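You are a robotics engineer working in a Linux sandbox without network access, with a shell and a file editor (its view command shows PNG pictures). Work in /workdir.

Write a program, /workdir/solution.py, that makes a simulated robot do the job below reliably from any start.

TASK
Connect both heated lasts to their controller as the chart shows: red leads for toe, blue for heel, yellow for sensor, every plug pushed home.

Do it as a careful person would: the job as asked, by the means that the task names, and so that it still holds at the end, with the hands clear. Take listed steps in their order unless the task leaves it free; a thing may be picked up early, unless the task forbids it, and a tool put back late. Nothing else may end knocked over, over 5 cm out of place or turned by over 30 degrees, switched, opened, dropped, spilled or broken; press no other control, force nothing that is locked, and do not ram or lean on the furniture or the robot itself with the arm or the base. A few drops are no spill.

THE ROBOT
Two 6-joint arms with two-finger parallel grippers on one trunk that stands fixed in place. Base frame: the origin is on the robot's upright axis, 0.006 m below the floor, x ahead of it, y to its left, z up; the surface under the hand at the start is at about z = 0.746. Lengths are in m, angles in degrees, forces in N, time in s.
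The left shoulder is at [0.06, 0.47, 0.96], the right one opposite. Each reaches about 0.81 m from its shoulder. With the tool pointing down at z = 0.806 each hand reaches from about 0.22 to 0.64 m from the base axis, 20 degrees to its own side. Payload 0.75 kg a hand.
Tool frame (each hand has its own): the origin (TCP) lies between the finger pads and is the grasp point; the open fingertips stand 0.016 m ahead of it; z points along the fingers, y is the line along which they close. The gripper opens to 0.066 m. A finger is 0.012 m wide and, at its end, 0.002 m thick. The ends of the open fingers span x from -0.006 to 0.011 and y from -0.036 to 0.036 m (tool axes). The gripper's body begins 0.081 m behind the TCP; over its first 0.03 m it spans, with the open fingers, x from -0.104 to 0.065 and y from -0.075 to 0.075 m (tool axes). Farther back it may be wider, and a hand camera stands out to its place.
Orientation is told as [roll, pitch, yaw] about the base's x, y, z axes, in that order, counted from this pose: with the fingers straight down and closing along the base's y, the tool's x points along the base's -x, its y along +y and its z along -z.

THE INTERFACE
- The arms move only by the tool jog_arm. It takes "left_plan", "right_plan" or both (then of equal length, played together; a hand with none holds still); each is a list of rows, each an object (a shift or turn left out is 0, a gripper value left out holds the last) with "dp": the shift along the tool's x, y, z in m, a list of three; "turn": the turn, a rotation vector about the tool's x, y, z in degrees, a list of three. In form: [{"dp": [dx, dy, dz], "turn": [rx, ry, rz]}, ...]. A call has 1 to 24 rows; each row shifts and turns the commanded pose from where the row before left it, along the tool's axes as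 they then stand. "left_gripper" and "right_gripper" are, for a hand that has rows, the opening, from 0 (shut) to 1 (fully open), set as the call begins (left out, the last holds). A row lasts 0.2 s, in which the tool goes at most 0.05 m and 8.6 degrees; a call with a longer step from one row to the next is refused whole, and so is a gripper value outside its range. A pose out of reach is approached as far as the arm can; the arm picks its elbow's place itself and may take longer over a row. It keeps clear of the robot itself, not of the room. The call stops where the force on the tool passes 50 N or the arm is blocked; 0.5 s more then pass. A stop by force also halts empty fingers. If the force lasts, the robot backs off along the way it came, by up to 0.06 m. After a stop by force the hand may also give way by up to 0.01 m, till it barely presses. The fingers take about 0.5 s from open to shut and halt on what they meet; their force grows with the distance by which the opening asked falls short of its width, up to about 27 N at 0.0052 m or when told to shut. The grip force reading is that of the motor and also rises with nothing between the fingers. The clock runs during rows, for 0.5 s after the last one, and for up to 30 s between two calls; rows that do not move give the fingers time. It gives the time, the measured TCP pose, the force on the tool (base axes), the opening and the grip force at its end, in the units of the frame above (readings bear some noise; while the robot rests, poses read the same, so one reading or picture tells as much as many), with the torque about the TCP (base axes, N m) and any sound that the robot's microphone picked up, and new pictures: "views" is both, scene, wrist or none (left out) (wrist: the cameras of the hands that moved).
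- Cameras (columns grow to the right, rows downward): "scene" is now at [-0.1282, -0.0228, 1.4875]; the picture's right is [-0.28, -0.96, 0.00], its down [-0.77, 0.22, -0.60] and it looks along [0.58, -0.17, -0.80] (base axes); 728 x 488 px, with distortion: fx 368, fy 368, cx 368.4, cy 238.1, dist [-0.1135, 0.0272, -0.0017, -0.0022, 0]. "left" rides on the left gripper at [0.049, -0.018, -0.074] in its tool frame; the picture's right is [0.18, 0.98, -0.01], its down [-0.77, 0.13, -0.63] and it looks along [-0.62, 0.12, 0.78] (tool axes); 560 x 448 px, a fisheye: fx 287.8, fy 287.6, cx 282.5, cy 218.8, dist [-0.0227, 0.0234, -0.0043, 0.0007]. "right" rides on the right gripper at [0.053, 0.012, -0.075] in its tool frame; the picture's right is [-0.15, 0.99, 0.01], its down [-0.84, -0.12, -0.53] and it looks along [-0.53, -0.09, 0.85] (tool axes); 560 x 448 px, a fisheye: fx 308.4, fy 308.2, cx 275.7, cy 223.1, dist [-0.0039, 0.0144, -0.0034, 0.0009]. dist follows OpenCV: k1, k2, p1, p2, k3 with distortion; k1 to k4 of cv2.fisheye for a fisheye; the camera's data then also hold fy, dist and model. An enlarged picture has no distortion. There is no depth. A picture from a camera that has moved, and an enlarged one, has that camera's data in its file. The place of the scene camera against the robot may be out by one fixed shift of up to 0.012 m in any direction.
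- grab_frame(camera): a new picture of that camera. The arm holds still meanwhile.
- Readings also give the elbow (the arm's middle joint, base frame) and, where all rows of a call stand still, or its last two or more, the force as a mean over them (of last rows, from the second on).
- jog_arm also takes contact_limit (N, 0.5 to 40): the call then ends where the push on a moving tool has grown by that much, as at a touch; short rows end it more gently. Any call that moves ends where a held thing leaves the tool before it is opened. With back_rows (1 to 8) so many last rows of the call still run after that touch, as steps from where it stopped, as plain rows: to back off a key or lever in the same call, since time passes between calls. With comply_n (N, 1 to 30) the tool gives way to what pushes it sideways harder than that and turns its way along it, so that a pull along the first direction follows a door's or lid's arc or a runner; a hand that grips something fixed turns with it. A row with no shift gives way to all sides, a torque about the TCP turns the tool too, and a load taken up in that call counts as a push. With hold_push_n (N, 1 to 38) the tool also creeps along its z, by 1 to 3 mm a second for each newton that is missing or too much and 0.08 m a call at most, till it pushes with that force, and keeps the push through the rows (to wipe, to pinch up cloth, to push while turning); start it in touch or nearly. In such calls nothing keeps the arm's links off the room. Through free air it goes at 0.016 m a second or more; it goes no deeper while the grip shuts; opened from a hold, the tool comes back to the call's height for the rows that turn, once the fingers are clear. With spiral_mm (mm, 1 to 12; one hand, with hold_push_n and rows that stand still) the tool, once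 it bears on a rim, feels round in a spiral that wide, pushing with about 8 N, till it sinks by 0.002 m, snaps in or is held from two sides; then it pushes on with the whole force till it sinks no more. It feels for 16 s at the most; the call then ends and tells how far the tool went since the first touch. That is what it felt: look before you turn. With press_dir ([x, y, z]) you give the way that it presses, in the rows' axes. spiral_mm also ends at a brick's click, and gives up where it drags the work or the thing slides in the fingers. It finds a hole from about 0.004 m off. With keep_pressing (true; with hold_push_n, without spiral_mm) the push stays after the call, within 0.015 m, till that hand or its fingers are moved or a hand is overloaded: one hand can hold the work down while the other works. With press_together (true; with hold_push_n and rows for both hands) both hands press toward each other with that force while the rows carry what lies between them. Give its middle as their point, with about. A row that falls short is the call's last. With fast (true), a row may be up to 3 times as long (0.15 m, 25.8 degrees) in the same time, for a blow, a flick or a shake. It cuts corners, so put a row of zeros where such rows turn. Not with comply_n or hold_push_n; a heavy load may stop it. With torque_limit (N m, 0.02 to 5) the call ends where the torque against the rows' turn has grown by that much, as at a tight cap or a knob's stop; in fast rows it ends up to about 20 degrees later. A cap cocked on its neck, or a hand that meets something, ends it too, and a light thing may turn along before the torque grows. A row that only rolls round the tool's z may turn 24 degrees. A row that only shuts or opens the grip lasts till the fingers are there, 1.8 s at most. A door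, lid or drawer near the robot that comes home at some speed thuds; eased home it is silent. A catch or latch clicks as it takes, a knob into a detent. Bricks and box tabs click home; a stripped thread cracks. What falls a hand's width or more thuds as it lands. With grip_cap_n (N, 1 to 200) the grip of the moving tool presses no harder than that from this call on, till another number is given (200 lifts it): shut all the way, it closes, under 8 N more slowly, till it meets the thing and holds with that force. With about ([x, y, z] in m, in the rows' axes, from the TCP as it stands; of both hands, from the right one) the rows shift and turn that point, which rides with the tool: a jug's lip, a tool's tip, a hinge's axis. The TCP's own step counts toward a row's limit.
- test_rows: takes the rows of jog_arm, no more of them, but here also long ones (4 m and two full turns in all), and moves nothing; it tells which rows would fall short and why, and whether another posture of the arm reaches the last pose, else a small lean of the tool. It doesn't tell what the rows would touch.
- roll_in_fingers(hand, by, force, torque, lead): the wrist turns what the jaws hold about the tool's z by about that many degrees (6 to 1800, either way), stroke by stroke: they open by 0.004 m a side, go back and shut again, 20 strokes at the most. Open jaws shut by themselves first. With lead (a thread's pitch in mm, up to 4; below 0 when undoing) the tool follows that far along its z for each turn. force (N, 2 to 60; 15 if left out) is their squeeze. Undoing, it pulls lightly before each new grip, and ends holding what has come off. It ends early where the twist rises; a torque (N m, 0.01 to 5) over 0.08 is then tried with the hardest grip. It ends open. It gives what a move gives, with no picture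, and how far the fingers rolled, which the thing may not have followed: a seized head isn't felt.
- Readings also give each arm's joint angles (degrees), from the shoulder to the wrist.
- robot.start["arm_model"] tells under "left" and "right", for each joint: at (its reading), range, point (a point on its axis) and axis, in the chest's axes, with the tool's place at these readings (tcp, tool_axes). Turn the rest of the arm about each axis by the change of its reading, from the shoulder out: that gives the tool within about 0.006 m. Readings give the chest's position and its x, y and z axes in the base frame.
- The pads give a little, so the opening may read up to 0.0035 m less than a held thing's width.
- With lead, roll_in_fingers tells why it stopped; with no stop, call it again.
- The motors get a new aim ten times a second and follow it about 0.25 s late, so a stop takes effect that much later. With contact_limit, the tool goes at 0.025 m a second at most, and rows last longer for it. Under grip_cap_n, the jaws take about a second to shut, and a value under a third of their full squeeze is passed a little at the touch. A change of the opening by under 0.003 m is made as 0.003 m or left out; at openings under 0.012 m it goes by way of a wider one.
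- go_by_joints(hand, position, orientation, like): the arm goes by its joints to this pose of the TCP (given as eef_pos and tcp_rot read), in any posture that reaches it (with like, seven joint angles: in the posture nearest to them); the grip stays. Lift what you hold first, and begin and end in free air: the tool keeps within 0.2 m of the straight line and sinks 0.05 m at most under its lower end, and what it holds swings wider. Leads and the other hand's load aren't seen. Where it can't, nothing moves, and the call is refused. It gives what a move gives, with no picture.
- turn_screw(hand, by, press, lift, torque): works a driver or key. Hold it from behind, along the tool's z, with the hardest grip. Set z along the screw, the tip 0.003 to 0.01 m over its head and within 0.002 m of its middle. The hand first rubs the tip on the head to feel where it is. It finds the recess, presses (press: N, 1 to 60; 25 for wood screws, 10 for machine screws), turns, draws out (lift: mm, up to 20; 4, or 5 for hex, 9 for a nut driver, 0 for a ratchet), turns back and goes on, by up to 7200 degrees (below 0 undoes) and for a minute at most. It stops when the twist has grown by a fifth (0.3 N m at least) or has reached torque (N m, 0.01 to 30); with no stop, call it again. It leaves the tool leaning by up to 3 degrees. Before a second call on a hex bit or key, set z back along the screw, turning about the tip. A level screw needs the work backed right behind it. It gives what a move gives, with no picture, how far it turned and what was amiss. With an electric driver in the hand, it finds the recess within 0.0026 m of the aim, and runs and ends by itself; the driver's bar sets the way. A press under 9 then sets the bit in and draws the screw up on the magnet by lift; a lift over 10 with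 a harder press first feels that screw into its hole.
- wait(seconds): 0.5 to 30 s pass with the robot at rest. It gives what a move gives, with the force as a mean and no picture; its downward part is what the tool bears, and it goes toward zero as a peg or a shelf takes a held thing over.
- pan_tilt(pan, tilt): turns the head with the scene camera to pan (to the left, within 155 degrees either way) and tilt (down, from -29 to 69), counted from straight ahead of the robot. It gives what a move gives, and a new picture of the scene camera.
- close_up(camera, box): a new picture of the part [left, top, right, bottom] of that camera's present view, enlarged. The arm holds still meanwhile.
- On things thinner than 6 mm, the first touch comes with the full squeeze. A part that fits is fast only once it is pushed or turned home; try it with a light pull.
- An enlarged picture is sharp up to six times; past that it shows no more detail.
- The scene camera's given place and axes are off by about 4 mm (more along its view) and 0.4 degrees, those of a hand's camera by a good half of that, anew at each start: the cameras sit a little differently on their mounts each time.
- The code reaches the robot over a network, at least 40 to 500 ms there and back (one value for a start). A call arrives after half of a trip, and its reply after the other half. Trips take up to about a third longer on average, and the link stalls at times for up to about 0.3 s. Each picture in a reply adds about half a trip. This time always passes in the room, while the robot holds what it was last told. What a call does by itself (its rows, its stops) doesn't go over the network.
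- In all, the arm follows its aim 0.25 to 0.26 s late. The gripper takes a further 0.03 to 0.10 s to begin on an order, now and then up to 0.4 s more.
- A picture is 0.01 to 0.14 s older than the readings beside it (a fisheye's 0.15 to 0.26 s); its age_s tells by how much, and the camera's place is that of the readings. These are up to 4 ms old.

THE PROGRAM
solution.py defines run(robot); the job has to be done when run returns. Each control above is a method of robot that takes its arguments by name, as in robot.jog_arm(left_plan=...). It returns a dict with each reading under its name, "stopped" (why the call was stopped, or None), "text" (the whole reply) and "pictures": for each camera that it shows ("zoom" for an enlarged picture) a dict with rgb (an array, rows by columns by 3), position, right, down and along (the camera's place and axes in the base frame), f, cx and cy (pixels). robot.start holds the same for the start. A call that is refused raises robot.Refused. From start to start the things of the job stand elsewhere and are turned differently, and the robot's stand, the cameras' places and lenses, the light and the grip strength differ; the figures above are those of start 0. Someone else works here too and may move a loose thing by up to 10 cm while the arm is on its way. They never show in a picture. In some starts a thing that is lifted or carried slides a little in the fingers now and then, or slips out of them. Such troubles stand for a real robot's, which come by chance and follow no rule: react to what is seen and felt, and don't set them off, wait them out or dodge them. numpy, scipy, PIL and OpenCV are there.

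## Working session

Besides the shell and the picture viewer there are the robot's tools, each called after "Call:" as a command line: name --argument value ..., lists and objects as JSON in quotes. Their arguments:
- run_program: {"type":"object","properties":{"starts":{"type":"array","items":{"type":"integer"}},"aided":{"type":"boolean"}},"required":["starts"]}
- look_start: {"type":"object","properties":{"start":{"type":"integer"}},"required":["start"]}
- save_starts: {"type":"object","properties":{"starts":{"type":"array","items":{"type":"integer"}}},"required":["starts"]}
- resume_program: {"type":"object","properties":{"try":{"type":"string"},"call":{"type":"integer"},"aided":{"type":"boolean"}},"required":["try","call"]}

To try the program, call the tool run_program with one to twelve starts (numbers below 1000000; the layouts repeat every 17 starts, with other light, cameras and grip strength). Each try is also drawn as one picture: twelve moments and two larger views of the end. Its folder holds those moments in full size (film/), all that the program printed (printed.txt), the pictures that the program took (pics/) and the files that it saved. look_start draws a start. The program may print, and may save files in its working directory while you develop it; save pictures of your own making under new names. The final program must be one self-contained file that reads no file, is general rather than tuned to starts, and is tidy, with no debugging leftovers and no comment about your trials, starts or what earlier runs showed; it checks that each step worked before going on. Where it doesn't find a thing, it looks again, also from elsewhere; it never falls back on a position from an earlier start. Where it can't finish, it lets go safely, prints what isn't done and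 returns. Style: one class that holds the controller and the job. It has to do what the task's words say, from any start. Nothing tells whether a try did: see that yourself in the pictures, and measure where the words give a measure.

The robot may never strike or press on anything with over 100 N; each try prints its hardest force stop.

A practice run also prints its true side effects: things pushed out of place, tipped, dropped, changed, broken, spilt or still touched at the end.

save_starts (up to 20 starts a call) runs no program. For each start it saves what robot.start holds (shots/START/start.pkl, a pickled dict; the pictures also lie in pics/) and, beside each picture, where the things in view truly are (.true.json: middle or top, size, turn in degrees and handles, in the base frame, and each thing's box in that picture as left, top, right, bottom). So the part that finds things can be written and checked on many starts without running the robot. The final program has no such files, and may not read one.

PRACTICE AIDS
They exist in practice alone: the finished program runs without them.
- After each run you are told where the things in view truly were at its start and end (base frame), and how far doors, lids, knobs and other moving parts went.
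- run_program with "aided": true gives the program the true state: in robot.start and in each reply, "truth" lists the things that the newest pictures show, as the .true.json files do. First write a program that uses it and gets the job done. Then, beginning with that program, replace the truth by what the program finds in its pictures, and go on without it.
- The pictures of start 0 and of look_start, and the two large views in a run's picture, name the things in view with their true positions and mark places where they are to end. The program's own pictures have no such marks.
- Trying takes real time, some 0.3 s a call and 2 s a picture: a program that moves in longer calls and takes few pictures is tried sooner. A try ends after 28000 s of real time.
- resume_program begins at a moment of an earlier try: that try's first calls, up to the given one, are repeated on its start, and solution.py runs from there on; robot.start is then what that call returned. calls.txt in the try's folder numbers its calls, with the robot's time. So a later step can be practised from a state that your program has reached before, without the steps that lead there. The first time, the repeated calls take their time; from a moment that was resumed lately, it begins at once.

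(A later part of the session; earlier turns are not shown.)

```bash
cd /workdir && cat job.py | head -520
```

```text
# ---------------------------------------------------------------- the job

class Wiring:
    """Drives the two arms and plugs the six leads in."""

    def __init__(self, robot):
        self.robot, self.state = robot, robot.start
        self.setbacks = (RuntimeError, robot.Refused)
        self.lenses = dict(robot.start["pictures"])
        self.arms = {hand: SimpleNamespace(
            shoulder=np.add(robot.start["chest position"], robot.start["arm_model"][hand]["point"][1]),
            mount=inverse(self.read_pose(hand)) @ camera_pose(self.lenses[hand]),
            errors=np.zeros(len(ERROR_WIDTHS)), bias=np.zeros(6), stiction=STICTION.copy(),
            command=None, held=None, cant=0.0) for hand in HANDS}
        self.panel = self.scale = self.row = self.bench = None
        self.filled = {}
        self.home = set()
        self.rolls = {}
        self.sounds = collections.Counter()
        self.attempts = collections.Counter()
        self.tried = []
        self.clutter = np.zeros((0, 4))
        self.reach_costs = {}

    # ------------------------------------------------------------ where the hands are

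    def note(self, reply):
        """Keeps the readings of a reply and counts the plugs heard to snap in or pop out."""
        self.state = reply
        for line in reply["text"].splitlines():
            if line.startswith("heard"):
                self.sounds.update({sound: line.count(sound) for sound in ("snap", "pop")})

    def read_pose(self, hand):
        axes = Rotation.from_euler("xyz", self.state[f"{hand}_tcp_rot"], degrees=True).as_matrix()
        return pose(self.state[f"{hand}_eef_pos"], axes @ FINGERS_DOWN)

    def read_joints(self, hand):
        return backward(self.arms[hand].shoulder, self.read_pose(hand))

    def true_shoulder(self, hand):
        return self.arms[hand].shoulder + self.arms[hand].errors[:3]

    def tool(self, hand):
        arm = self.arms[hand]
        return true_tool(arm.shoulder, self.read_joints(hand), arm.errors)

    def mount(self, hand):
        return self.arms[hand].mount @ twist(self.arms[hand].errors[15:])

    def camera(self, hand):
        return self.tool(hand) @ self.mount(hand)

    def joints_for(self, hand, tool):
        """What the joints read when the tool truly has that pose."""
        shoulder, errors = self.true_shoulder(hand), self.arms[hand].errors
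        q = backward(shoulder, tool) - errors[3:9]
        return q - errors[9:15] * forward(shoulder, q)[1][2]

    # ------------------------------------------------------------ moving

    def send(self, hand, path, opening=None):
        """Plays motor aims, one a row; raises RuntimeError if the arm is stopped on the way."""
        arm = self.arms[hand]
        aims = [arm.command]
        for q in np.unwrap([arm.command, *path], axis=0)[1:]:
            size = row_count(forward(arm.shoulder, aims[-1])[0], forward(arm.shoulder, q)[0])
            size = max(size, 4 * np.abs(q - aims[-1]).max())
            aims.extend(np.linspace(aims[-1], q, int(size / 1.15) + 2)[1:])
        aims.append(aims[-1])
        poses = [forward(arm.shoulder, q)[0] for q in aims]
        steps = [untwist(inverse(a) @ b) for a, b in itertools.pairwise(poses)]
        grip = {} if opening is None else {f"{hand}_gripper": opening / FULL_OPENING}
        for first in range(0, len(steps), 24):
            rows = [{"dp": x[:3].tolist(), "turn": np.degrees(x[3:]).tolist()} for x in steps[first:first + 24]]
            self.note(self.robot.jog_arm(**{f"{hand}_plan": rows}, **grip))
            arm.command = aims[first + len(rows)]
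            if self.state["stopped"]:
                arm.command = self.aim(hand, self.read_joints(hand), 0)
                raise RuntimeError(self.state["stopped"])

    def aim(self, hand, q, way):
        """The motor aims that bring the soft, sticky joints to q when they move that way."""
        arm = self.arms[hand]
        return q + SAG * forward(arm.shoulder, q)[1][2] + arm.bias + arm.stiction * way

    def follow(self, hand, poses, pace=1.0, opening=None, learn=True):
        """Moves through true poses of the tool, easing in and out, and learns from what it misses by."""
        arm = self.arms[hand]
        path = np.unwrap([self.read_joints(hand)] + [self.joints_for(hand, tool) for tool in poses], axis=0)
        marks = np.cumsum([0] + [row_count(a, b) + 1e-6 for a, b in itertools.pairwise([self.tool(hand), *poses])])
        legs = int(marks[-1] / pace / 18) + 1
        count = int(marks[-1] / pace / legs) + 5
        speeds = np.minimum(np.minimum(np.arange(1, count + 1) / 3, np.arange(count, 0, -1) / 5), 1)
        shares = speeds / speeds.sum()
        for leg in range(legs):
            places = (leg + np.r_[0, np.cumsum(shares)]) * marks[-1] / legs
            qs = np.stack([np.interp(places, marks, angles) for angles in path.T], 1)
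            ways = np.clip(np.diff(qs, axis=0) / shares[:, None] / np.radians(0.04), -1, 1)
            self.send(hand, [self.aim(hand, q, way) for q, way in zip(qs, [ways[0], *ways])], opening)
        miss = path[-1] - self.read_joints(hand)
        if learn and np.abs(miss[:3]).max() < np.radians(1.2):
            miss = np.clip(miss, -0.008, 0.008)
            miss[:3] *= np.abs(path[-1] - path[0])[:3] > np.radians(0.15)
            arm.bias += (0.35 if pace < 0.5 else 0.15) * miss
            if pace < 0.5:
                arm.stiction = np.clip(arm.stiction + 0.05 * miss * ways[-1], 0.75 * STICTION, 1.35 * STICTION)

    def move(self, hand, tool, learn=True):
        self.follow(hand, [tool], 0.4, learn=learn)

    def grip(self, hand, opening):
        self.send(hand, [self.arms[hand].command] * 3, opening)

    def relax(self, hand):
        """Takes the push off the joints."""
        self.send(hand, np.linspace(self.arms[hand].command, self.aim(hand, self.read_joints(hand), 0), 5)[1:])

    def push(self, hand, force, point, axes):
        """Aims the motors so that a point of the tool presses with that force while the tool keeps these axes."""
        q, shoulder = self.read_joints(hand), self.true_shoulder(hand)
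        tool = pose(apply(self.tool(hand), point) + 0.003 * unit(force) - axes @ point, axes)
        ahead = self.joints_for(hand, tool)
        lag = forward(shoulder, backward(shoulder, tool))[1].T @ np.r_[force, np.cross(axes @ point, force)] / STIFFNESS
        aim = self.aim(hand, ahead, np.clip((ahead - q) / np.radians(0.1), -1, 1))
        lag *= min((MOST_LAG - (aim - q)[0] * np.sign(lag[0])) / abs(lag[0]), 1)
        self.send(hand, np.linspace(self.arms[hand].command, aim + lag, 4)[1:])

    def clearance(self, points):
        """The least distance of points from the equipment, the plugs in it and the robot's deck."""
        plugs = [PLUGGED + [0, self.row[socket], 0] for socket in self.filled]
        return np.minimum(box_clearance(apply(inverse(self.panel), points), np.array([*UNITS, *plugs])),
                          box_clearance(points, DECK))

    def travel(self, hand, goal, opening=None, anchor=None, margin=0.025):
        """Goes to a pose over an arc that clears the equipment and the leads and keeps a plugged lead slack."""
        shoulder, held = self.true_shoulder(hand), self.arms[hand].held
        shape = np.r_[hand_points(OPENING), [apply(np.eye(4) if held is None else held, [0.028, 0, 0])]]

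        def lack(room, wanted):
            ends = np.minimum(np.where(PROGRESS < 0.5, room[0], room[-1]), wanted)
            return np.max(ends + (wanted - ends) * BULGE ** 2 - room)

        def cost(arc):
            points = np.array([apply(tool, shape) for tool in arc.tools])
            slack = 0 if anchor is None else lack(CABLE - np.linalg.norm(arc.tools[:, :3, 3] - anchor, axis=1), 0.03)
            return (np.linalg.norm(arc.shift * [1.5, 1.5, 1]) + 30 * lack(self.clearance(points), margin)
                    + 10 * lack(points[..., 2].min(1) - self.bench, 0.085 if held is None else 0.06)
                    + 40 * lack(arc.spare, 0.005) + 5 * slack)

        best = min(arcs(shoulder, self.tool(hand), goal), key=cost)
        self.follow(hand, best.tools[1:], 1 if held is None else 0.8, opening)

    def park(self, hand):
        arm, parked = self.arms[hand], pose(PARKED[hand], FINGERS_DOWN)
        if self.panel is not None:
            self.travel(hand, parked)
        self.note(self.robot.go_by_joints(hand=hand, position=list(PARKED[hand]), orientation=[0, 0, 0],
                                          like=[0, -20, 0, 110, 0, 90, 0]))
        arm.command = backward(arm.shoulder, parked)

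    # ------------------------------------------------------------ looking

    def picture(self, camera):
        return self.robot.grab_frame(camera=camera)["pictures"][camera]

    def close_up(self, camera, points):
        """An enlarged picture that holds these points of the camera's frame."""
        pixels = project(self.lenses[camera], points)
        size = np.array(self.lenses[camera]["rgb"].shape[1::-1])
        low = np.clip(pixels.min(0), 0, size - 60)
        high = np.clip(pixels.max(0), low + 60, size)
        return self.robot.close_up(camera=camera, box=[int(x) for x in (*low, *high)])["pictures"]["zoom"]

    def look_at(self, hand, point):
        """An enlarged picture round a point of the tool's frame."""
        middle = apply(inverse(self.mount(hand)), point)
        return self.close_up(hand, middle + 0.3 * middle[2] * np.array([[1, 1, 0], [-1, -1, 0]]))

    def turn_head(self, pan, tilt):
        self.state = self.robot.pan_tilt(pan=pan, tilt=tilt)
        self.lenses["scene"] = self.state["pictures"]["scene"]

    def bench_pictures(self):
        to_camera = inverse(camera_pose(self.lenses["scene"]))
        return [self.close_up("scene", apply(to_camera, [[0.2, left, 0.74], [0.2, right, 0.74],
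                                                         [0.7, left, 0.8], [0.7, right, 0.8]]))
                for left, right in ((0.6, 0.15), (0.2, -0.28), (-0.22, -0.66))]

    def find_panel(self):
        """Finds the row of sockets, turning the head if the first view does not show enough of it."""
        for pan, tilt in ((-4, 50), (6, 46), (-14, 46), (-4, 56)):
            self.turn_head(pan, tilt)
            pics = self.bench_pictures()
            marks = [(k, camera_pose(pic)[:3, :3] @ rays(pic, pixel)[0]) for pic in pics for k, pixel in ring_marks(pic)]
            found = marks and fit_panel(np.array(pics[0]["position"]), *map(np.array, zip(*marks)), 0.782)
            if found and len(found[2]) >= 9:
                self.panel, self.scale = found[:2]
                self.row = socket_row(self.scale)
                self.bench = self.panel[2, 3] - SOCKET_HEIGHT * self.scale
                return
        raise RuntimeError("the sockets were not found")

    def calibrate(self, hand):
        """Looks at the sockets from several postures to learn how the arm's readings are off."""
        arm, sightings = self.arms[hand], []
        side = np.sign(arm.shoulder[1])
        views = ((0.25, 40, 0, 0), (0.1, 45, 25, 45), (0.07, 50, 10, -40), (0.27, 25, -15, -45), (0.24, 30, 5, 60),
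                 (0.12, 35, 30, 0), (0.26, 50, -20, 10), (0.2, 45, 20, -20), (0.14, 50, 15, 20), (0.28, 40, 20, 30))

        def residuals(errors):
            mount = arm.mount @ twist(errors[15:])
            return np.ravel([untwist(inverse(place) @ true_tool(arm.shoulder, q, errors) @ mount @ seen)
                             / [0.0012, 0.001, 0.001, 0.005, 0.03, 0.006] for q, seen, place in sightings])

        for y, lean, roll, spin in views:
            lean, roll, spin = np.radians([lean, -side * roll, side * spin])
            axes = turn(0, roll) @ turn(1, -lean) @ FINGERS_DOWN @ turn(2, spin)
            tool = self.panel @ pose([-0.04, side * y, 0.02], axes) @ pose([0, 0, -0.09])
            tool = pose(self.panel[:3, 0] * min(self.clearance(apply(tool, hand_points(FULL_OPENING))) - 0.05, 0)) @ tool
            if len(sightings) == 6 or not np.isfinite(self.posture_cost(hand, tool)):
                continue
            with contextlib.suppress(*self.setbacks):
                self.travel(hand, tool, FULL_OPENING, margin=0.045)
            pic, pivot = self.picture(hand), [0, side * y, 0]
            camera = match_rings(pic, inverse(self.panel) @ self.camera(hand), self.row, pivot)
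            if camera is None:
                continue
            camera, shares = fit_rings(pic, camera, self.row, self.scale, pivot, [0.01, 0.01, 0.01, 0.05, 0.08, 0.05])
            if (shares > 0.4).sum() >= 3:
                middle = pose([0, np.average(self.row, weights=shares ** 2), 0])
                sightings.append((self.read_joints(hand), inverse(camera) @ middle, self.panel @ middle))
                for cut in (80, 25, 8, 4):
                    arm.errors = robust_fit(residuals, arm.errors, ERROR_WIDTHS, cut, 1)
        self.withdraw(hand)
        if len(sightings) < 2:
            raise RuntimeError(f"the {hand} hand's camera did not find the sockets")

    def socket_pose(self, socket):
        """The pose of a plug that is home in that socket."""
        return self.panel @ pose([-BODY[0] * self.scale, self.row[socket], 0])

    def loose_plugs(self, view, colour):
        def in_front(places):
            local = apply(inverse(self.panel), places)
            return (local[:, 0] < -0.004) | ((np.abs(local[:, 1]) > 0.45) & (local[:, 0] < 0.1))

        return find_plugs(view, colour, self.bench + BODY[2] * self.scale, self.scale, in_front)

    def hand_view(self, hand, place, reach):
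        level = self.bench + BODY[2] * self.scale
        return top_view([self.picture(hand)], [self.camera(hand)], level, place - reach, place + reach)

    def check_sockets(self, pics):
        """Sees which of the plugs put in are still there, and which has come loose if one was heard to."""
        bare, seen = set(), {}
        for pic in pics:
            for k, pixel in ring_marks(pic):
                spot = on_plane(inverse(self.panel) @ camera_pose(pic), rays(pic, pixel), 0)[0]
                bare |= {n for n in range(k, 12, 3) if np.hypot(spot[1] - self.row[n], spot[2]) < 0.004}
        for socket in self.filled:
            views = [(pic, inverse(camera_pose(pic)) @ self.socket_pose(socket)) for pic in pics]
            pic, plug = min(views, key=lambda v: abs(project(v[0], v[1][:3, 3])[0] - v[0]["rgb"].shape[1] / 2))
            out = standoff(pic, COLOURS[socket % 3], plug, self.scale)
            if out is not None and socket not in bare:
                seen[socket] = out
            elif out is None and socket in bare & self.home:
                self.home.remove(socket)
                self.sounds["pop"] -= 1
        moved = sorted(self.home, key=lambda socket: self.filled[socket] - seen.get(socket, 1))
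        self.home = set(moved[max(self.sounds.pop("pop", 0), 0):])
        self.filled = {n: seen.get(n, out) for n, out in self.filled.items() if n in seen or n in self.home}
< truncated lines 275-298 >
...5, 0.55), self.bench + 0.19], FINGERS_DOWN)
            if np.isfinite(self.posture_cost(hand, tool)):
                with contextlib.suppress(*self.setbacks):
                    self.travel(hand, tool, FULL_OPENING)
                view = self.hand_view(hand, tool[:3, 3], 0.2)
                for colour, known in plugs.items():
                    known += [plug for plug in self.loose_plugs(view, colour)
                              if all(np.linalg.norm((plug - other)[:3, 3]) > 0.018 for other in known)]
                self.withdraw(hand)

    def join_ends(self, view, plugs):
        """Pairs loose plugs and filled sockets into leads by following the cables; a hidden end is guessed."""
        leads, eye = [], view["position"]
        for k, colour in enumerate(COLOURS):
            ends = [SimpleNamespace(plug=plug, socket=None, seen=True, start=cable_start(plug, self.scale))
                    for plug in plugs[colour]]
            for socket in set(self.filled) & set(range(k, 12, 3)):
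                plug = self.socket_pose(socket)
                shown = pose(eye + (plug[:3, 3] - eye) * view["f"] / 1000 / (eye[2] - plug[2, 3]), plug[:3, :3])
                ends.append(SimpleNamespace(plug=plug, socket=socket, seen=True, start=cable_start(shown, self.scale)))
            for pair, trace in pair_ends(view, colour, ends):
                course = lift_course(trace, pair, eye, self.bench)
                shown = sample(cable_map(view, colour), project(view, apply(inverse(camera_pose(view)), course)))
                if len(pair) == 1:
                    guess = pose(course[-1], turn(2, np.angle(trace[-1] - trace[-8]))) @ pose([0.022, 0, 0.0025])
                    pair.append(SimpleNamespace(plug=guess, socket=None, seen=False))
                leads.append(SimpleNamespace(colour=colour, ends=pair, course=course,
                                             shown=ndimage.uniform_filter1d(shown, 5) > 0.6))
        return leads

    # ------------------------------------------------------------ planning

    def posture_cost(self, hand, tool, opening=OPENING, give=0.0):
        """How awkward a pose of the tool is; infinite if it is out of reach or touches something."""
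        spare = spare_reach(self.true_shoulder(hand), apply(tool, [0, 0, -HAND]))
        if spare + give < 0.003:
            return np.inf
        points = apply(tool, hand_points(opening))
        room = min(self.clearance(points[:-FINGER_POINTS]), self.clearance(points[-FINGER_POINTS:]) + 0.004)
        q = np.degrees(self.joints_for(hand, tool))
        twisted = max(abs(q[3]), abs(q[5]))
        if room + give < 0.005 or twisted > 168 + 2000 * give or not 10 < q[4] < 122 or points[:-FINGER_POINTS, 2].min() < self.bench + 0.018:
            return np.inf
        return (max(1 - spare / 0.02, 0) ** 2 * 2 + max(1 - room / 0.015, 0) * 1.5
                + max(twisted - 155, 0) / 10 + max(22 - q[4], 0) / 12)

    def best_roll(self, hand, socket, held, give=0.0):
        """The cost and the roll about the pin with which a plug held so is best put in."""
        side = np.sign(apply(inverse(self.panel), self.arms[hand].shoulder)[1] - self.row[socket])
        lever = abs(apply(inverse(self.panel), self.arms[hand].shoulder)[1] - self.row[socket])
        options = []
        for roll in -side * np.radians([0, 10, 20, 28, 35, 42]):
            tool = self.socket_pose(socket) @ pose(axes=turn(0, roll)) @ inverse(held)
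            cost = max(self.posture_cost(hand, pose(-self.panel[:3, 0] * back) @ tool, 0.016, give) for back in (0.002, 0.045))
            options.append((cost + (roll / 0.6) ** 2 + 4 * max(lever - 0.35, 0), roll))
        return min(options)

    def crowding(self, tool, things):
        """The cost of what the hand would touch or, worse, catch between its fingers."""
        things = things[things[:, 2] > apply(tool, hand_points(OPENING))[:, 2].min()]
        local = apply(inverse(tool), things[:, :3])
        depth = np.clip(FINGERTIP - local[:, 2], 0, None)
        aside = np.maximum(np.abs(local[:, 0]) - 0.006 - 0.3 * depth, local[:, 2] - FINGERTIP)
        beyond = np.abs(local[:, 1]) - OPENING / 2
        touched = np.minimum(np.maximum(aside, beyond - 0.002 - 0.32 * depth), box_clearance(local[:, None], PALM))
        costs = np.maximum(things[:, 3] * ease(1 - touched / 0.004), 7 * ease(1 - np.maximum(aside, beyond) / 0.004))
        return np.max(costs, initial=0)

    def grasp_cost(self, hand, tool, things):
        cost = self.posture_cost(hand, tool)
        if np.isfinite(cost):
            cost = max(cost, self.posture_cost(hand, pose(0.03 * way_up(tool)) @ tool)) + self.crowding(tool, things)
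        return cost

    def repeats(self, kind, handle):
        """The cost of trying a kind of step at a place where it has been tried before."""
        return 3 * sum(step.kind == kind and np.linalg.norm((step.handle - handle)[:3, 3]) < 0.015 for step in self.tried)

    def plan_direct(self, plug, socket, things, ways=((0, 0.0015), (-10, 0.0005), (10, 0.0005), (0, 0.0055))):
        """The cheapest hand and grasp that take a plug from where it lies straight into its socket."""
        best = SimpleNamespace(cost=np.inf)
        for hand, lean in itertools.product(HANDS, (15, 20, 25, 30, 35, 40, 44)):
            if (hand, lean, socket) not in self.reach_costs:
                held = inverse(grip_pose(np.radians(lean), 0, 0.0015, self.scale))
                self.reach_costs[hand, lean, socket] = self.best_roll(hand, socket, held)[0] + ((lean - 32) / 20) ** 2
            for roll, above in ways:
                cost = self.reach_costs[hand, lean, socket] + abs(roll) / 10 + 1.2 * (above > 0.002)
                if cost < best.cost:
                    grasp = grip_pose(*np.radians([lean, roll]), above, self.scale)
                    cost += self.grasp_cost(hand, plug @ grasp, things)
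                    if cost < best.cost:
                        best = SimpleNamespace(cost=cost, hand=hand, handle=plug, grasp=grasp)
        return best

    def any_grasps(self, handle, things, rolls, heights):
        """Per hand and way round, the cheapest grasp of a plug or cable, and that grasp unrolled."""
        grasps = {}
        for hand, flip, lean, roll, above in itertools.product(HANDS, (0, np.pi), (-15, 0, 15, 30, 42), rolls, heights):
            cost = (roll / 25) ** 2 + 60 * above + flip / 6 + abs(lean - 15) / 80
            least = grasps.get((hand, flip), (np.inf,))[0]
            if cost < least and (roll == 0 or above < 0.002):
                grasp, unrolled = (pose(axes=turn(2, flip)) @ grip_pose(*np.radians([lean, r]), above, self.scale)
                                   for r in (roll, 0))
                cost += self.grasp_cost(hand, handle @ grasp, things)
                if cost < least:
                    grasps[hand, flip] = (cost, hand, grasp, unrolled)
        return list(grasps.values())

    def astray(self, point, socket):
        """The cost of leaving a plug far from its socket or among the other last's leads."""
        y, goal = apply(inverse(self.panel), point)[1], self.row[socket]
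        return 8 * max(abs(y - goal) - 0.08, 0) + 20 * max(-y * np.sign(goal), 0)

    def free_spots(self, near, things):
        """Places on the bench round a point, each with the cost of what lies there."""
        middle = apply(inverse(self.panel), near)[1]
        for x, y in itertools.product((-0.09, -0.125, -0.16, -0.2), middle + np.arange(-0.24, 0.25, 0.04)):
            spot = apply(self.panel, [x, y, (BODY[2] - SOCKET_HEIGHT) * self.scale])
            if abs(y) < BENCH_SIDE - 0.06:
                gaps = np.linalg.norm(things[:, :2] - spot[:2], axis=1)
                yield spot, np.max(things[:, 3] * (2 - gaps / 0.02), initial=0) + 4 * np.linalg.norm(spot - near)

    def plan_transfer(self, handle, grasps, places, best):
        """The cheapest of these grasps and places, unless the best plan so far is cheaper."""
        for (first, hand, grasp, unrolled), (second, place) in itertools.product(grasps, places):
            if first + second < best.cost:
                swing = self.joints_for(hand, place @ unrolled) - self.joints_for(hand, handle @ grasp)
                cost = first + second + self.posture_cost(hand, place @ unrolled) + 0.3 * swing[5] ** 2
                if cost < best.cost:
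                    best = SimpleNamespace(cost=cost, hand=hand, handle=handle, grasp=grasp, place=place)
        return best

    def plan_shift(self, plug, course, socket, things):
        """A grasp and a free place from which an awkwardly lying plug can then be taken properly."""
        places = []
        for (spot, cost), veer in itertools.product(self.free_spots(plug[:3, 3], things), (0, -0.8, 0.8)):
            outward, span = spot - course[len(course) // 2], np.linalg.norm(spot - course[-1])
            place = pose(spot, turn(2, np.arctan2(outward[1], outward[0]) + veer))
            if partner(socket) not in self.filled or span < CABLE - 0.03:
                cost += 1.5 + 0.5 * abs(veer) + 10 * max(0.17 - span, 0) + self.astray(spot, socket)
                places.append((cost + self.plan_direct(place, socket, things, [(0, 0.0015)]).cost, place))
        grasps = self.any_grasps(plug, things, (0, -12, 12, -22, 22, -32, 32), (0.001, 0.0055))
        return self.plan_transfer(plug, grasps, places, SimpleNamespace(cost=np.inf))

    def plan_drag(self, plug, course, shown, socket, things):
        """A grasp of the cable and a place to pull it to, for a plug that cannot be taken where it lies."""
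        best = SimpleNamespace(cost=np.inf)
        things = things[cdist(things[:, :3], course).min(1) > 1e-6]
        flat = np.flatnonzero(shown & (course[:, 2] < self.bench + 0.007))
        snags = (cdist(course[:, :2], things[:, :2]).min(1, initial=1) < 0.005) & (partner(socket) in self.filled)
        for n in flat[(flat >= 5) & (flat < len(course) - 12)][:36:5]:
            ahead, tail = course[n - 3] - course[n + 3], np.linalg.norm(plug[:3, 3] - course[n])
            handle = pose([*course[n, :2], self.bench + BODY[2] * self.scale], turn(2, np.arctan2(ahead[1], ahead[0])))
            grasps, places = self.any_grasps(handle, things, [0], [-0.001]), []
            for spot, cost in self.free_spots(course[n], things) if grasps else ():
                trail = plug[:3, 3] - spot
                slack = (len(course) - n) * TRACE_STEP - np.linalg.norm(spot - course[-1])
                if np.linalg.norm(trail) > tail + 0.035 and (partner(socket) not in self.filled or slack > 0.025):
                    place = pose(spot, turn(2, np.arctan2(trail[1], trail[0])))
                    dragged = place @ pose([tail, 0, 0])
                    cost += (2.5 + self.repeats("drag", handle) + 8 * tail + self.astray(dragged[:3, 3], socket)
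                             + 15 * abs((inverse(self.panel) @ dragged)[0, 3] + 0.13) + 3 * snags[n:-12].any())
                    if cost < best.cost:
                        then = self.plan_direct(dragged, socket, things, [(0, 0.0015)])
                        places.append((cost + min(then.cost, 4) / 2, place))
            best = self.plan_transfer(handle, grasps, places, best)
        return best

    def plan_press(self, socket):
        """A grasp of a plug that is in its socket but not home."""
        plug = self.socket_pose(socket) @ pose([-self.filled.pop(socket), 0, 0], turn(0, self.rolls[socket]))
        plans = []
        for hand, lean in itertools.product(HANDS, (20, 25, 30, 35, 40, 44)):
            grasp = grip_pose(np.radians(lean), 0, 0.0015, self.scale)
            cost = self.posture_cost(hand, plug @ grasp, give=0.003) + ((lean - 32) / 20) ** 2
            plans.append(SimpleNamespace(cost=cost + np.linalg.norm(plug[:3, 3] - self.arms[hand].shoulder), hand=hand,
                                         handle=plug, grasp=grasp, kind="press", socket=socket))
        return min(plans, key=lambda plan: plan.cost)

    def sockets_for(self, lead, leads):
        """Each loose end of a lead with the socket that the chart gives it."""
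        def left_of(item):
            return apply(inverse(self.panel), item)[..., 1].mean()

        loose = sorted((end for end in lead.ends if end.socket is None), key=lambda end: -left_of(end.plug[:3, 3]))
        filled = [end.socket for end in lead.ends if end.socket is not None]
        if filled:
            return [(end, partner(filled[0])) for end in loose if partner(filled[0]) not in self.filled]
        k = COLOURS.index(lead.colour)
        free = [(n, n + 3) for n in (k, k + 6) if not {n, n + 3} & set(self.filled)]
        others = [left_of(other.course) for other in leads if other.colour == lead.colour and other is not lead]
        return list(zip(loose, free[0 if left_of(lead.course) > np.mean(others or [0]) else -1])) if free else []

    def choose(self, leads):
        """The next step: finish a begun lead, else begin the one nearest the sockets that lies free."""
        for socket in set(self.filled) - self.home:
            if self.repeats("press", self.socket_pose(socket)) < 9:
                return self.plan_press(socket)
        loose = [(end, apply(inverse(self.panel), end.plug[:3, 3]))
                 for lead in leads for end in lead.ends if end.socket is None and end.seen]
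        options = []
        for lead in leads:
            begun = any(end.socket is not None for end in lead.ends)
            nearest = max(apply(inverse(self.panel), end.plug[:3, 3])[0] for end in lead.ends)
            for end, socket in self.sockets_for(lead, leads):
                covers = any(other is not end and x > -0.07 and abs(y - self.row[socket]) < 0.07 for other, (x, y, _) in loose)
                delay = 1.5 * self.attempts[socket] + 14 * covers
                delay += -6 if begun else 60 * min(-nearest, 0.15) + 0.7 * (3 <= socket < 9) + 4 * (not lead.ends[1].seen)
                if self.attempts[socket] < MOST_ATTEMPTS:
                    options.append((delay, lead, end, socket))
        best, least = None, np.inf
        for delay, lead, end, socket in sorted(options, key=lambda option: option[0]):
            things = np.concatenate([self.clutter] + [lead_points(other, end) for other in leads])
            order = slice(None, None, 1 if end is lead.ends[0] else -1)
            course, shown = lead.course[order], lead.shown[order]
            planners = (("direct", 0, lambda: self.plan_direct(end.plug, socket, things)),
                        ("shift", 2.5, lambda: self.plan_shift(end.plug, course, socket, things)),
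                        ("drag", 4, lambda: self.plan_drag(end.plug, course, shown, socket, things)))
            for kind, floor, planner in planners if end.seen else planners[2:]:
                handicap = delay + self.repeats(kind, end.plug)
                if handicap + floor < least:
                    step = planner()
                    if handicap + step.cost < least:
```

```bash
cd /workdir && sed -n 272,302p job.py; echo ......; sed -n 518,803p job.py
```

```text
        moved = sorted(self.home, key=lambda socket: self.filled[socket] - seen.get(socket, 1))
        self.home = set(moved[max(self.sounds.pop("pop", 0), 0):])
        self.filled = {n: seen.get(n, out) for n, out in self.filled.items() if n in seen or n in self.home}
        self.reach_costs = {}

    def survey(self, thorough):
        """The leads as they lie now; if thorough, the hands also look where the head cannot."""
        pics = self.bench_pictures()
        self.check_sockets(pics)
        view = top_view(pics, [camera_pose(pic) for pic in pics], self.bench + BODY[2] * self.scale,
                        (0.14, -0.68), (0.72, 0.62))
        plugs = {colour: self.loose_plugs(view, colour) for colour in COLOURS}
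        leads = self.join_ends(view, plugs)
        if thorough:
            self.search(plugs, [lead.course[-1] for lead in leads if not lead.ends[1].seen])
            leads = self.join_ends(view, plugs)
        self.clutter = other_things(view, leads, self.bench, self.panel)
        return leads

    def search(self, plugs, hints):
        """Adds the plugs that the hands' cameras find, first where the cables lead and then along the bench."""
        along = apply(self.panel, [[-0.22, y, 0] for y in (0.35, 0.1, -0.1, -0.35)])
        for x, y, _ in [*hints, *along]:
            if sum(map(len, plugs.values())) + len(self.filled) >= 12:
                return
            hand = HANDS[int(y < 0)]
            tool = pose([np.clip(x, 0.27, 0.42), np.clip(y, -0.55, 0.55), self.bench + 0.19], FINGERS_DOWN)
            if np.isfinite(self.posture_cost(hand, tool)):
                with contextlib.suppress(*self.setbacks):
                    self.travel(hand, tool, FULL_OPENING)
                view = self.hand_view(hand, tool[:3, 3], 0.2)
......
                if handicap + floor < least:
                    step = planner()
                    if handicap + step.cost < least:
                        step.kind, step.socket = kind, socket
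                        best, least = step, handicap + step.cost
        return best

    # ------------------------------------------------------------ handling the leads

    def sight_plug(self, step, plug, reach):
        """Measures a plug anew with the hand's camera."""
        camera, colour = self.camera(step.hand), COLOURS[step.socket % 3]
        pic = self.look_at(step.hand, apply(inverse(self.tool(step.hand)), plug[:3, 3]))
        best, most = None, 0.4
        for yaw, roll in np.radians([(0, 0), (-18, 0), (18, 0), (0, -30), (0, 30)]):
            guess = inverse(camera) @ plug @ pose(axes=turn(2, yaw) @ turn(0, roll))
            guess = seek_plug(pic, colour, guess, self.scale, reach)
            found, share = fit_plug(pic, colour, guess, self.scale, [0.006, 0.006, 0.006, 0.25, 0.1, 0.12])
            if share > most:
                best, most = camera @ found, share
            if most > 0.75:
                break
        if best is None:
            raise RuntimeError("the plug is not where it was")
        return best

    def sight_held(self, step):
        """Measures how the plug sits in the fingers; gives the picture and what plug and finger hide in it."""
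        hand, colour = step.hand, COLOURS[step.socket % 3]
        arm, mount, opening = self.arms[hand], self.mount(hand), self.state[f"{hand}_opening"]
        if opening < 0.008:
            raise RuntimeError("the plug is not in the fingers")
        pic = self.look_at(hand, arm.held[:3, 3])
        finger = near_finger(pic, mount, opening + PAD_GIVE)
        hidden = mask(pic, [finger], 8)
        best, most = None, 0.4
        for pitch, reach in ((0, 0), (0, 0.012), (-0.25, 0.012), (0.25, 0.012), (-0.5, 0.012), (0.5, 0.012)):
            guess = inverse(mount) @ arm.held @ pose(axes=turn(1, pitch))
            if reach:
                guess = seek_plug(pic, colour, guess, self.scale, reach)
            guess = inverse(mount) @ squared(mount @ guess)[0] @ pose(axes=turn(0, arm.cant))
            found, share = fit_plug(pic, colour, guess, self.scale, [0.005, 0.0007, 0.005, 0.05, 0.1, 0.012], hidden)
            if share > most:
                best, most = mount @ found, share + 0.02
            if most > 0.8:
                break
        if best is None:
            raise RuntimeError("the plug is not seen in the fingers")
        arm.cant = squared(best)[1]
        arm.held = best @ pose(axes=turn(0, -arm.cant))
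        outlines = [pixels for _, pixels in plug_outlines(pic, inverse(mount) @ best, self.scale)]
        return pic, mask(pic, [finger, *outlines], 5)

    def sight_socket(self, step, mouth, near):
        """Measures the held plug and the socket's mouth in one picture."""
        pic, hidden = self.sight_held(step)
        middle = [0, self.row[step.socket], 0]
        camera = pose(middle) @ inverse(mouth) @ self.camera(step.hand)
        if not near:
            camera = seek_rings(pic, camera, self.row, self.scale, 0.008, hidden)
        sigma = [0.00005 if near else 0.0005, 0.003, 0.003, 0.001, 0.001, 0.001]
        camera, shares = fit_rings(pic, camera, self.row, self.scale, middle, sigma, hidden=hidden)
        return self.camera(step.hand) @ inverse(camera) @ pose(middle) if shares[step.socket] > 0.15 else mouth

    def close_on(self, hand, plug):
        """Shuts the fingers and checks by their opening that they hold the plug and nothing else."""
        arm = self.arms[hand]
        arm.held, cant = squared(inverse(self.tool(hand)) @ plug)
        self.grip(hand, 0)
        extra = self.state[f"{hand}_opening"] + PAD_GIVE - 2 * BODY[1] * self.scale
        on_edges = 2 * (BODY[1] - BODY_ROUND) * (abs(np.cos(cant)) + abs(np.sin(cant)) - 1)
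        arm.cant = cant if extra > max(on_edges / 2, 0.0007) else 0
        if not -0.002 < extra < on_edges + 0.0018:
            raise RuntimeError("the fingers did not close on the plug's sides")

    def take_plug(self, step):
        """Homes in on a lying plug, takes it by its sides and lifts it."""
        hand, plug = step.hand, step.handle

        def over(height):
            dip = np.clip(-np.arcsin(plug[2, 0]), 0, 0.4)
            tool = levelled(plug) @ pose(axes=turn(1, dip * (dip > 0.08))) @ step.grasp
            return pose(height * way_up(tool)) @ tool

        def aside():
            return abs(apply(inverse(self.tool(hand)), over(0)[:3, 3])[1])

        self.travel(hand, over(0.04), OPENING)
        plug = self.sight_plug(step, plug, 0.018)
        if not np.isfinite(self.posture_cost(hand, over(0.002), give=0.004)):
            raise RuntimeError("the plug lies out of reach")
        self.move(hand, over(0.015))
        plug = self.sight_plug(step, plug, 0.008)
        if aside() > 0.003:
            self.move(hand, over(0.013))
        self.move(hand, over(0), learn=False)
        if aside() > 0.0025 or np.linalg.norm((over(0) - self.tool(hand))[:3, 3]) > 0.0035:
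            self.move(hand, over(0), learn=False)
        self.close_on(hand, plug)
        self.move(hand, pose(-0.008 * plug[:3, 0]) @ over(0.04), learn=False)
        self.sight_held(step)

    def take_cable(self, step):
        """Pinches a lying cable and lifts it."""
        hand, handle, lift = step.hand, step.handle, pose([0, 0, 0.035])
        self.travel(hand, lift @ handle @ step.grasp, OPENING)
        pic = self.look_at(hand, apply(inverse(self.tool(hand)), handle[:3, 3]))
        across = np.arange(-0.012, 0.0121, 0.0005)
        points = apply(inverse(self.camera(hand)) @ handle, [[0, y, CABLE_RADIUS - BODY[2]] for y in across])
        tint = ndimage.gaussian_filter1d(sample(layers(pic)[COLOURS[step.socket % 3]], project(pic, points)), 3)
        if tint.max() < 0.22:
            raise RuntimeError("the cable is not where it was")
        tool = handle @ pose([0, across[np.argmax(tint - 5 * np.abs(across))], 0]) @ step.grasp
        self.move(hand, tool, learn=False)
        self.arms[hand].held = inverse(step.grasp)
        self.grip(hand, 0)
        if not 0.001 < self.state[f"{hand}_opening"] < 3 * CABLE_RADIUS:
            raise RuntimeError("the fingers did not close on the cable")
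        self.move(hand, lift @ tool, learn=False)

    def anchor(self, socket):
        """Where the cable for this socket is held by its other plug, if that is in."""
        return apply(self.socket_pose(partner(socket)), [-0.03, 0, 0]) if partner(socket) in self.filled else None

    def put_down(self, step, place):
        """Lays what the hand holds on the bench and lets go."""
        tool = place @ inverse(self.arms[step.hand].held)
        tool = pose([0, 0, max(self.bench + 0.002 - apply(tool, hand_points(OPENING))[:, 2].min(), 0.001)]) @ tool
        self.travel(step.hand, pose([0, 0, 0.035]) @ tool, anchor=self.anchor(step.socket))
        self.move(step.hand, tool, learn=False)
        self.let_go(step.hand)

    def let_go(self, hand):
        """Opens the fingers a little and draws them back and up."""
        self.grip(hand, OPENING)
        self.arms[hand].held = None
        tool = self.tool(hand)
        self.follow(hand, [pose(length * way_out(tool)) @ tool for length in (0.02, 0.04, 0.06)], 0.4, learn=False)

    def plug_in(self, step):
        """Brings the held plug's pin to its socket by sight and pushes it in."""
        hand, socket, arm = step.hand, step.socket, self.arms[step.hand]
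        cost, roll = self.best_roll(hand, socket, arm.held, give=0.003)
        if not np.isfinite(cost):
            raise RuntimeError("the plug sits badly in the fingers")
        tip = pose([(BODY[0] + PIN[COLOURS[socket % 3]]) * self.scale, 0, 0])
        mouth = self.panel @ pose([0, self.row[socket], 0])

        def before(gap):
            return mouth @ pose([-gap, 0, 0], turn(0, roll)) @ inverse(arm.held @ tip)

        def offset():
            return (inverse(mouth) @ self.tool(hand) @ arm.held @ tip)[:3, 3]

        def lookout():
            return before(0.03) @ pose([0, 0.5 * self.mount(hand)[1, 3], 0])

        self.travel(hand, lookout(), anchor=self.anchor(socket))
        for _ in range(6):
            mouth = self.sight_socket(step, mouth, near=False)
            for gap in (0.02, 0.013):
                self.move(hand, before(gap))
            mouth = self.sight_socket(step, mouth, near=True)
            for gap in (0.008, 0.003):
                self.move(hand, before(gap))
            if np.linalg.norm(offset()[1:]) < 0.002:
                self.move(hand, before(-0.004), learn=False)
                if self.push_home(step, before(0)[:3, :3], lambda: offset()[0] < 0.0012) or offset()[0] > 0.0045:
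                    self.filled[socket], self.rolls[socket] = 0.0, roll
                    self.let_go(hand)
                    return
            self.move(hand, pose(-0.015 * mouth[:3, 0]) @ self.tool(hand), learn=False)
            self.move(hand, lookout(), learn=False)
        raise RuntimeError("the pin did not go in")

    def press_in(self, step):
        """Grips a plug that is only partly in its socket anew and pushes it home."""
        hand, plug = step.hand, step.handle

        def behind(length):
            tool = pose(plug[:3, 3], step.handle[:3, :3]) @ step.grasp
            return pose(length * way_out(tool)) @ tool

        self.travel(hand, behind(0.05), OPENING)
        self.move(hand, behind(0.025))
        plug = self.sight_plug(step, plug, 0.006)
        for length in (0.012, 0):
            self.move(hand, behind(length))
        try:
            self.close_on(hand, plug)
            self.push_home(step, behind(0)[:3, :3], lambda: False)
        finally:
            self.filled[step.socket] = 0.0
            self.let_go(hand)

    def push_home(self, step, axes, missed):
        """Pushes harder step by step, at last with a wiggle, until the plug is heard to snap in."""
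        self.sounds["snap"] = 0
        ramp = [(force, 0, 0) for force in (6, 11, 15, 19, 23)]
        wiggle = [(25, 0, 2), (25, 0, -2), (28, 2, 0), (28, -2, 0), (32, 0, 0)]
        with contextlib.suppress(*self.setbacks):
            for force, pitch, yaw in ramp + wiggle:
                rocked = turn(1, np.radians(pitch)) @ turn(2, np.radians(yaw)) @ axes
                self.push(step.hand, force * self.panel[:3, 0], self.arms[step.hand].held[:3, 3], rocked)
                if self.sounds["snap"] or missed():
                    break
        self.relax(step.hand)
        if self.sounds["snap"]:
            self.home.add(step.socket)
        return step.socket in self.home

    # ------------------------------------------------------------ the whole job

    def recover(self, step):
        """After a setback, lays down what the hand still holds."""
        hand, arm = step.hand, self.arms[step.hand]
        if arm.held is None or self.state[f"{hand}_opening"] < 0.001:
            return
        plug = self.tool(hand) @ arm.held
        x, y, z = apply(inverse(self.panel), plug[:3, 3])
        if plug[2, 3] > self.bench + 0.02:
            if x > -0.045:
                self.move(hand, pose(-0.03 * self.panel[:3, 0]) @ self.tool(hand), learn=False)
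            shift = [min(-0.1 - x, 0), 0, (BODY[2] - SOCKET_HEIGHT) * self.scale - z]
            self.put_down(step, pose(self.panel[:3, :3] @ shift) @ levelled(plug))

    def withdraw(self, hand):
        """Lets go and parks the hand; if it is stopped on the way, it first rises a little."""
        for attempt in range(4):
            with contextlib.suppress(*self.setbacks):
                if self.arms[hand].held is not None or attempt:
                    self.let_go(hand)
                return self.park(hand)
        raise RuntimeError(f"the {hand} hand could not be drawn clear")

    def carry_out(self, step):
        self.attempts[step.socket] += 1
        self.tried.append(step)
        try:
            if step.kind == "press":
                self.press_in(step)
            elif step.kind == "direct":
                self.take_plug(step)
                self.plug_in(step)
            else:
                (self.take_plug if step.kind == "shift" else self.take_cable)(step)
                self.put_down(step, step.place)
        except self.setbacks:
            with contextlib.suppress(*self.setbacks):
                self.recover(step)
        self.withdraw(step.hand)

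    def prepare(self):
        for hand in HANDS:
            self.park(hand)
        self.find_panel()
        for hand in HANDS:
            self.calibrate(hand)

    def connect(self):
        """Looks, takes one step and looks again, until every plug is home or no step is left."""
        thorough = False
        while True:
            leads = self.survey(thorough)
            step = self.choose(leads)
            if len(self.home) == 12 or (step is None and thorough):
                return
            thorough = step is None
            if step is not None:
                self.carry_out(step)

    def work(self):
        try:
            self.prepare()
            self.connect()
        except self.setbacks as trouble:
            print(f"Stopped: {trouble}.")
        for socket in sorted(set(range(12)) - self.home):
            fault = "is not pushed home" if socket in self.filled else "is not in"
            print(f"Not done: the {COLOURS[socket % 3]} plug for the {GROUPS[socket // 3]} {fault}.")
        if len(self.home) == 12:
            print("All twelve plugs are home.")


def run(robot):
    Wiring(robot).work()
```

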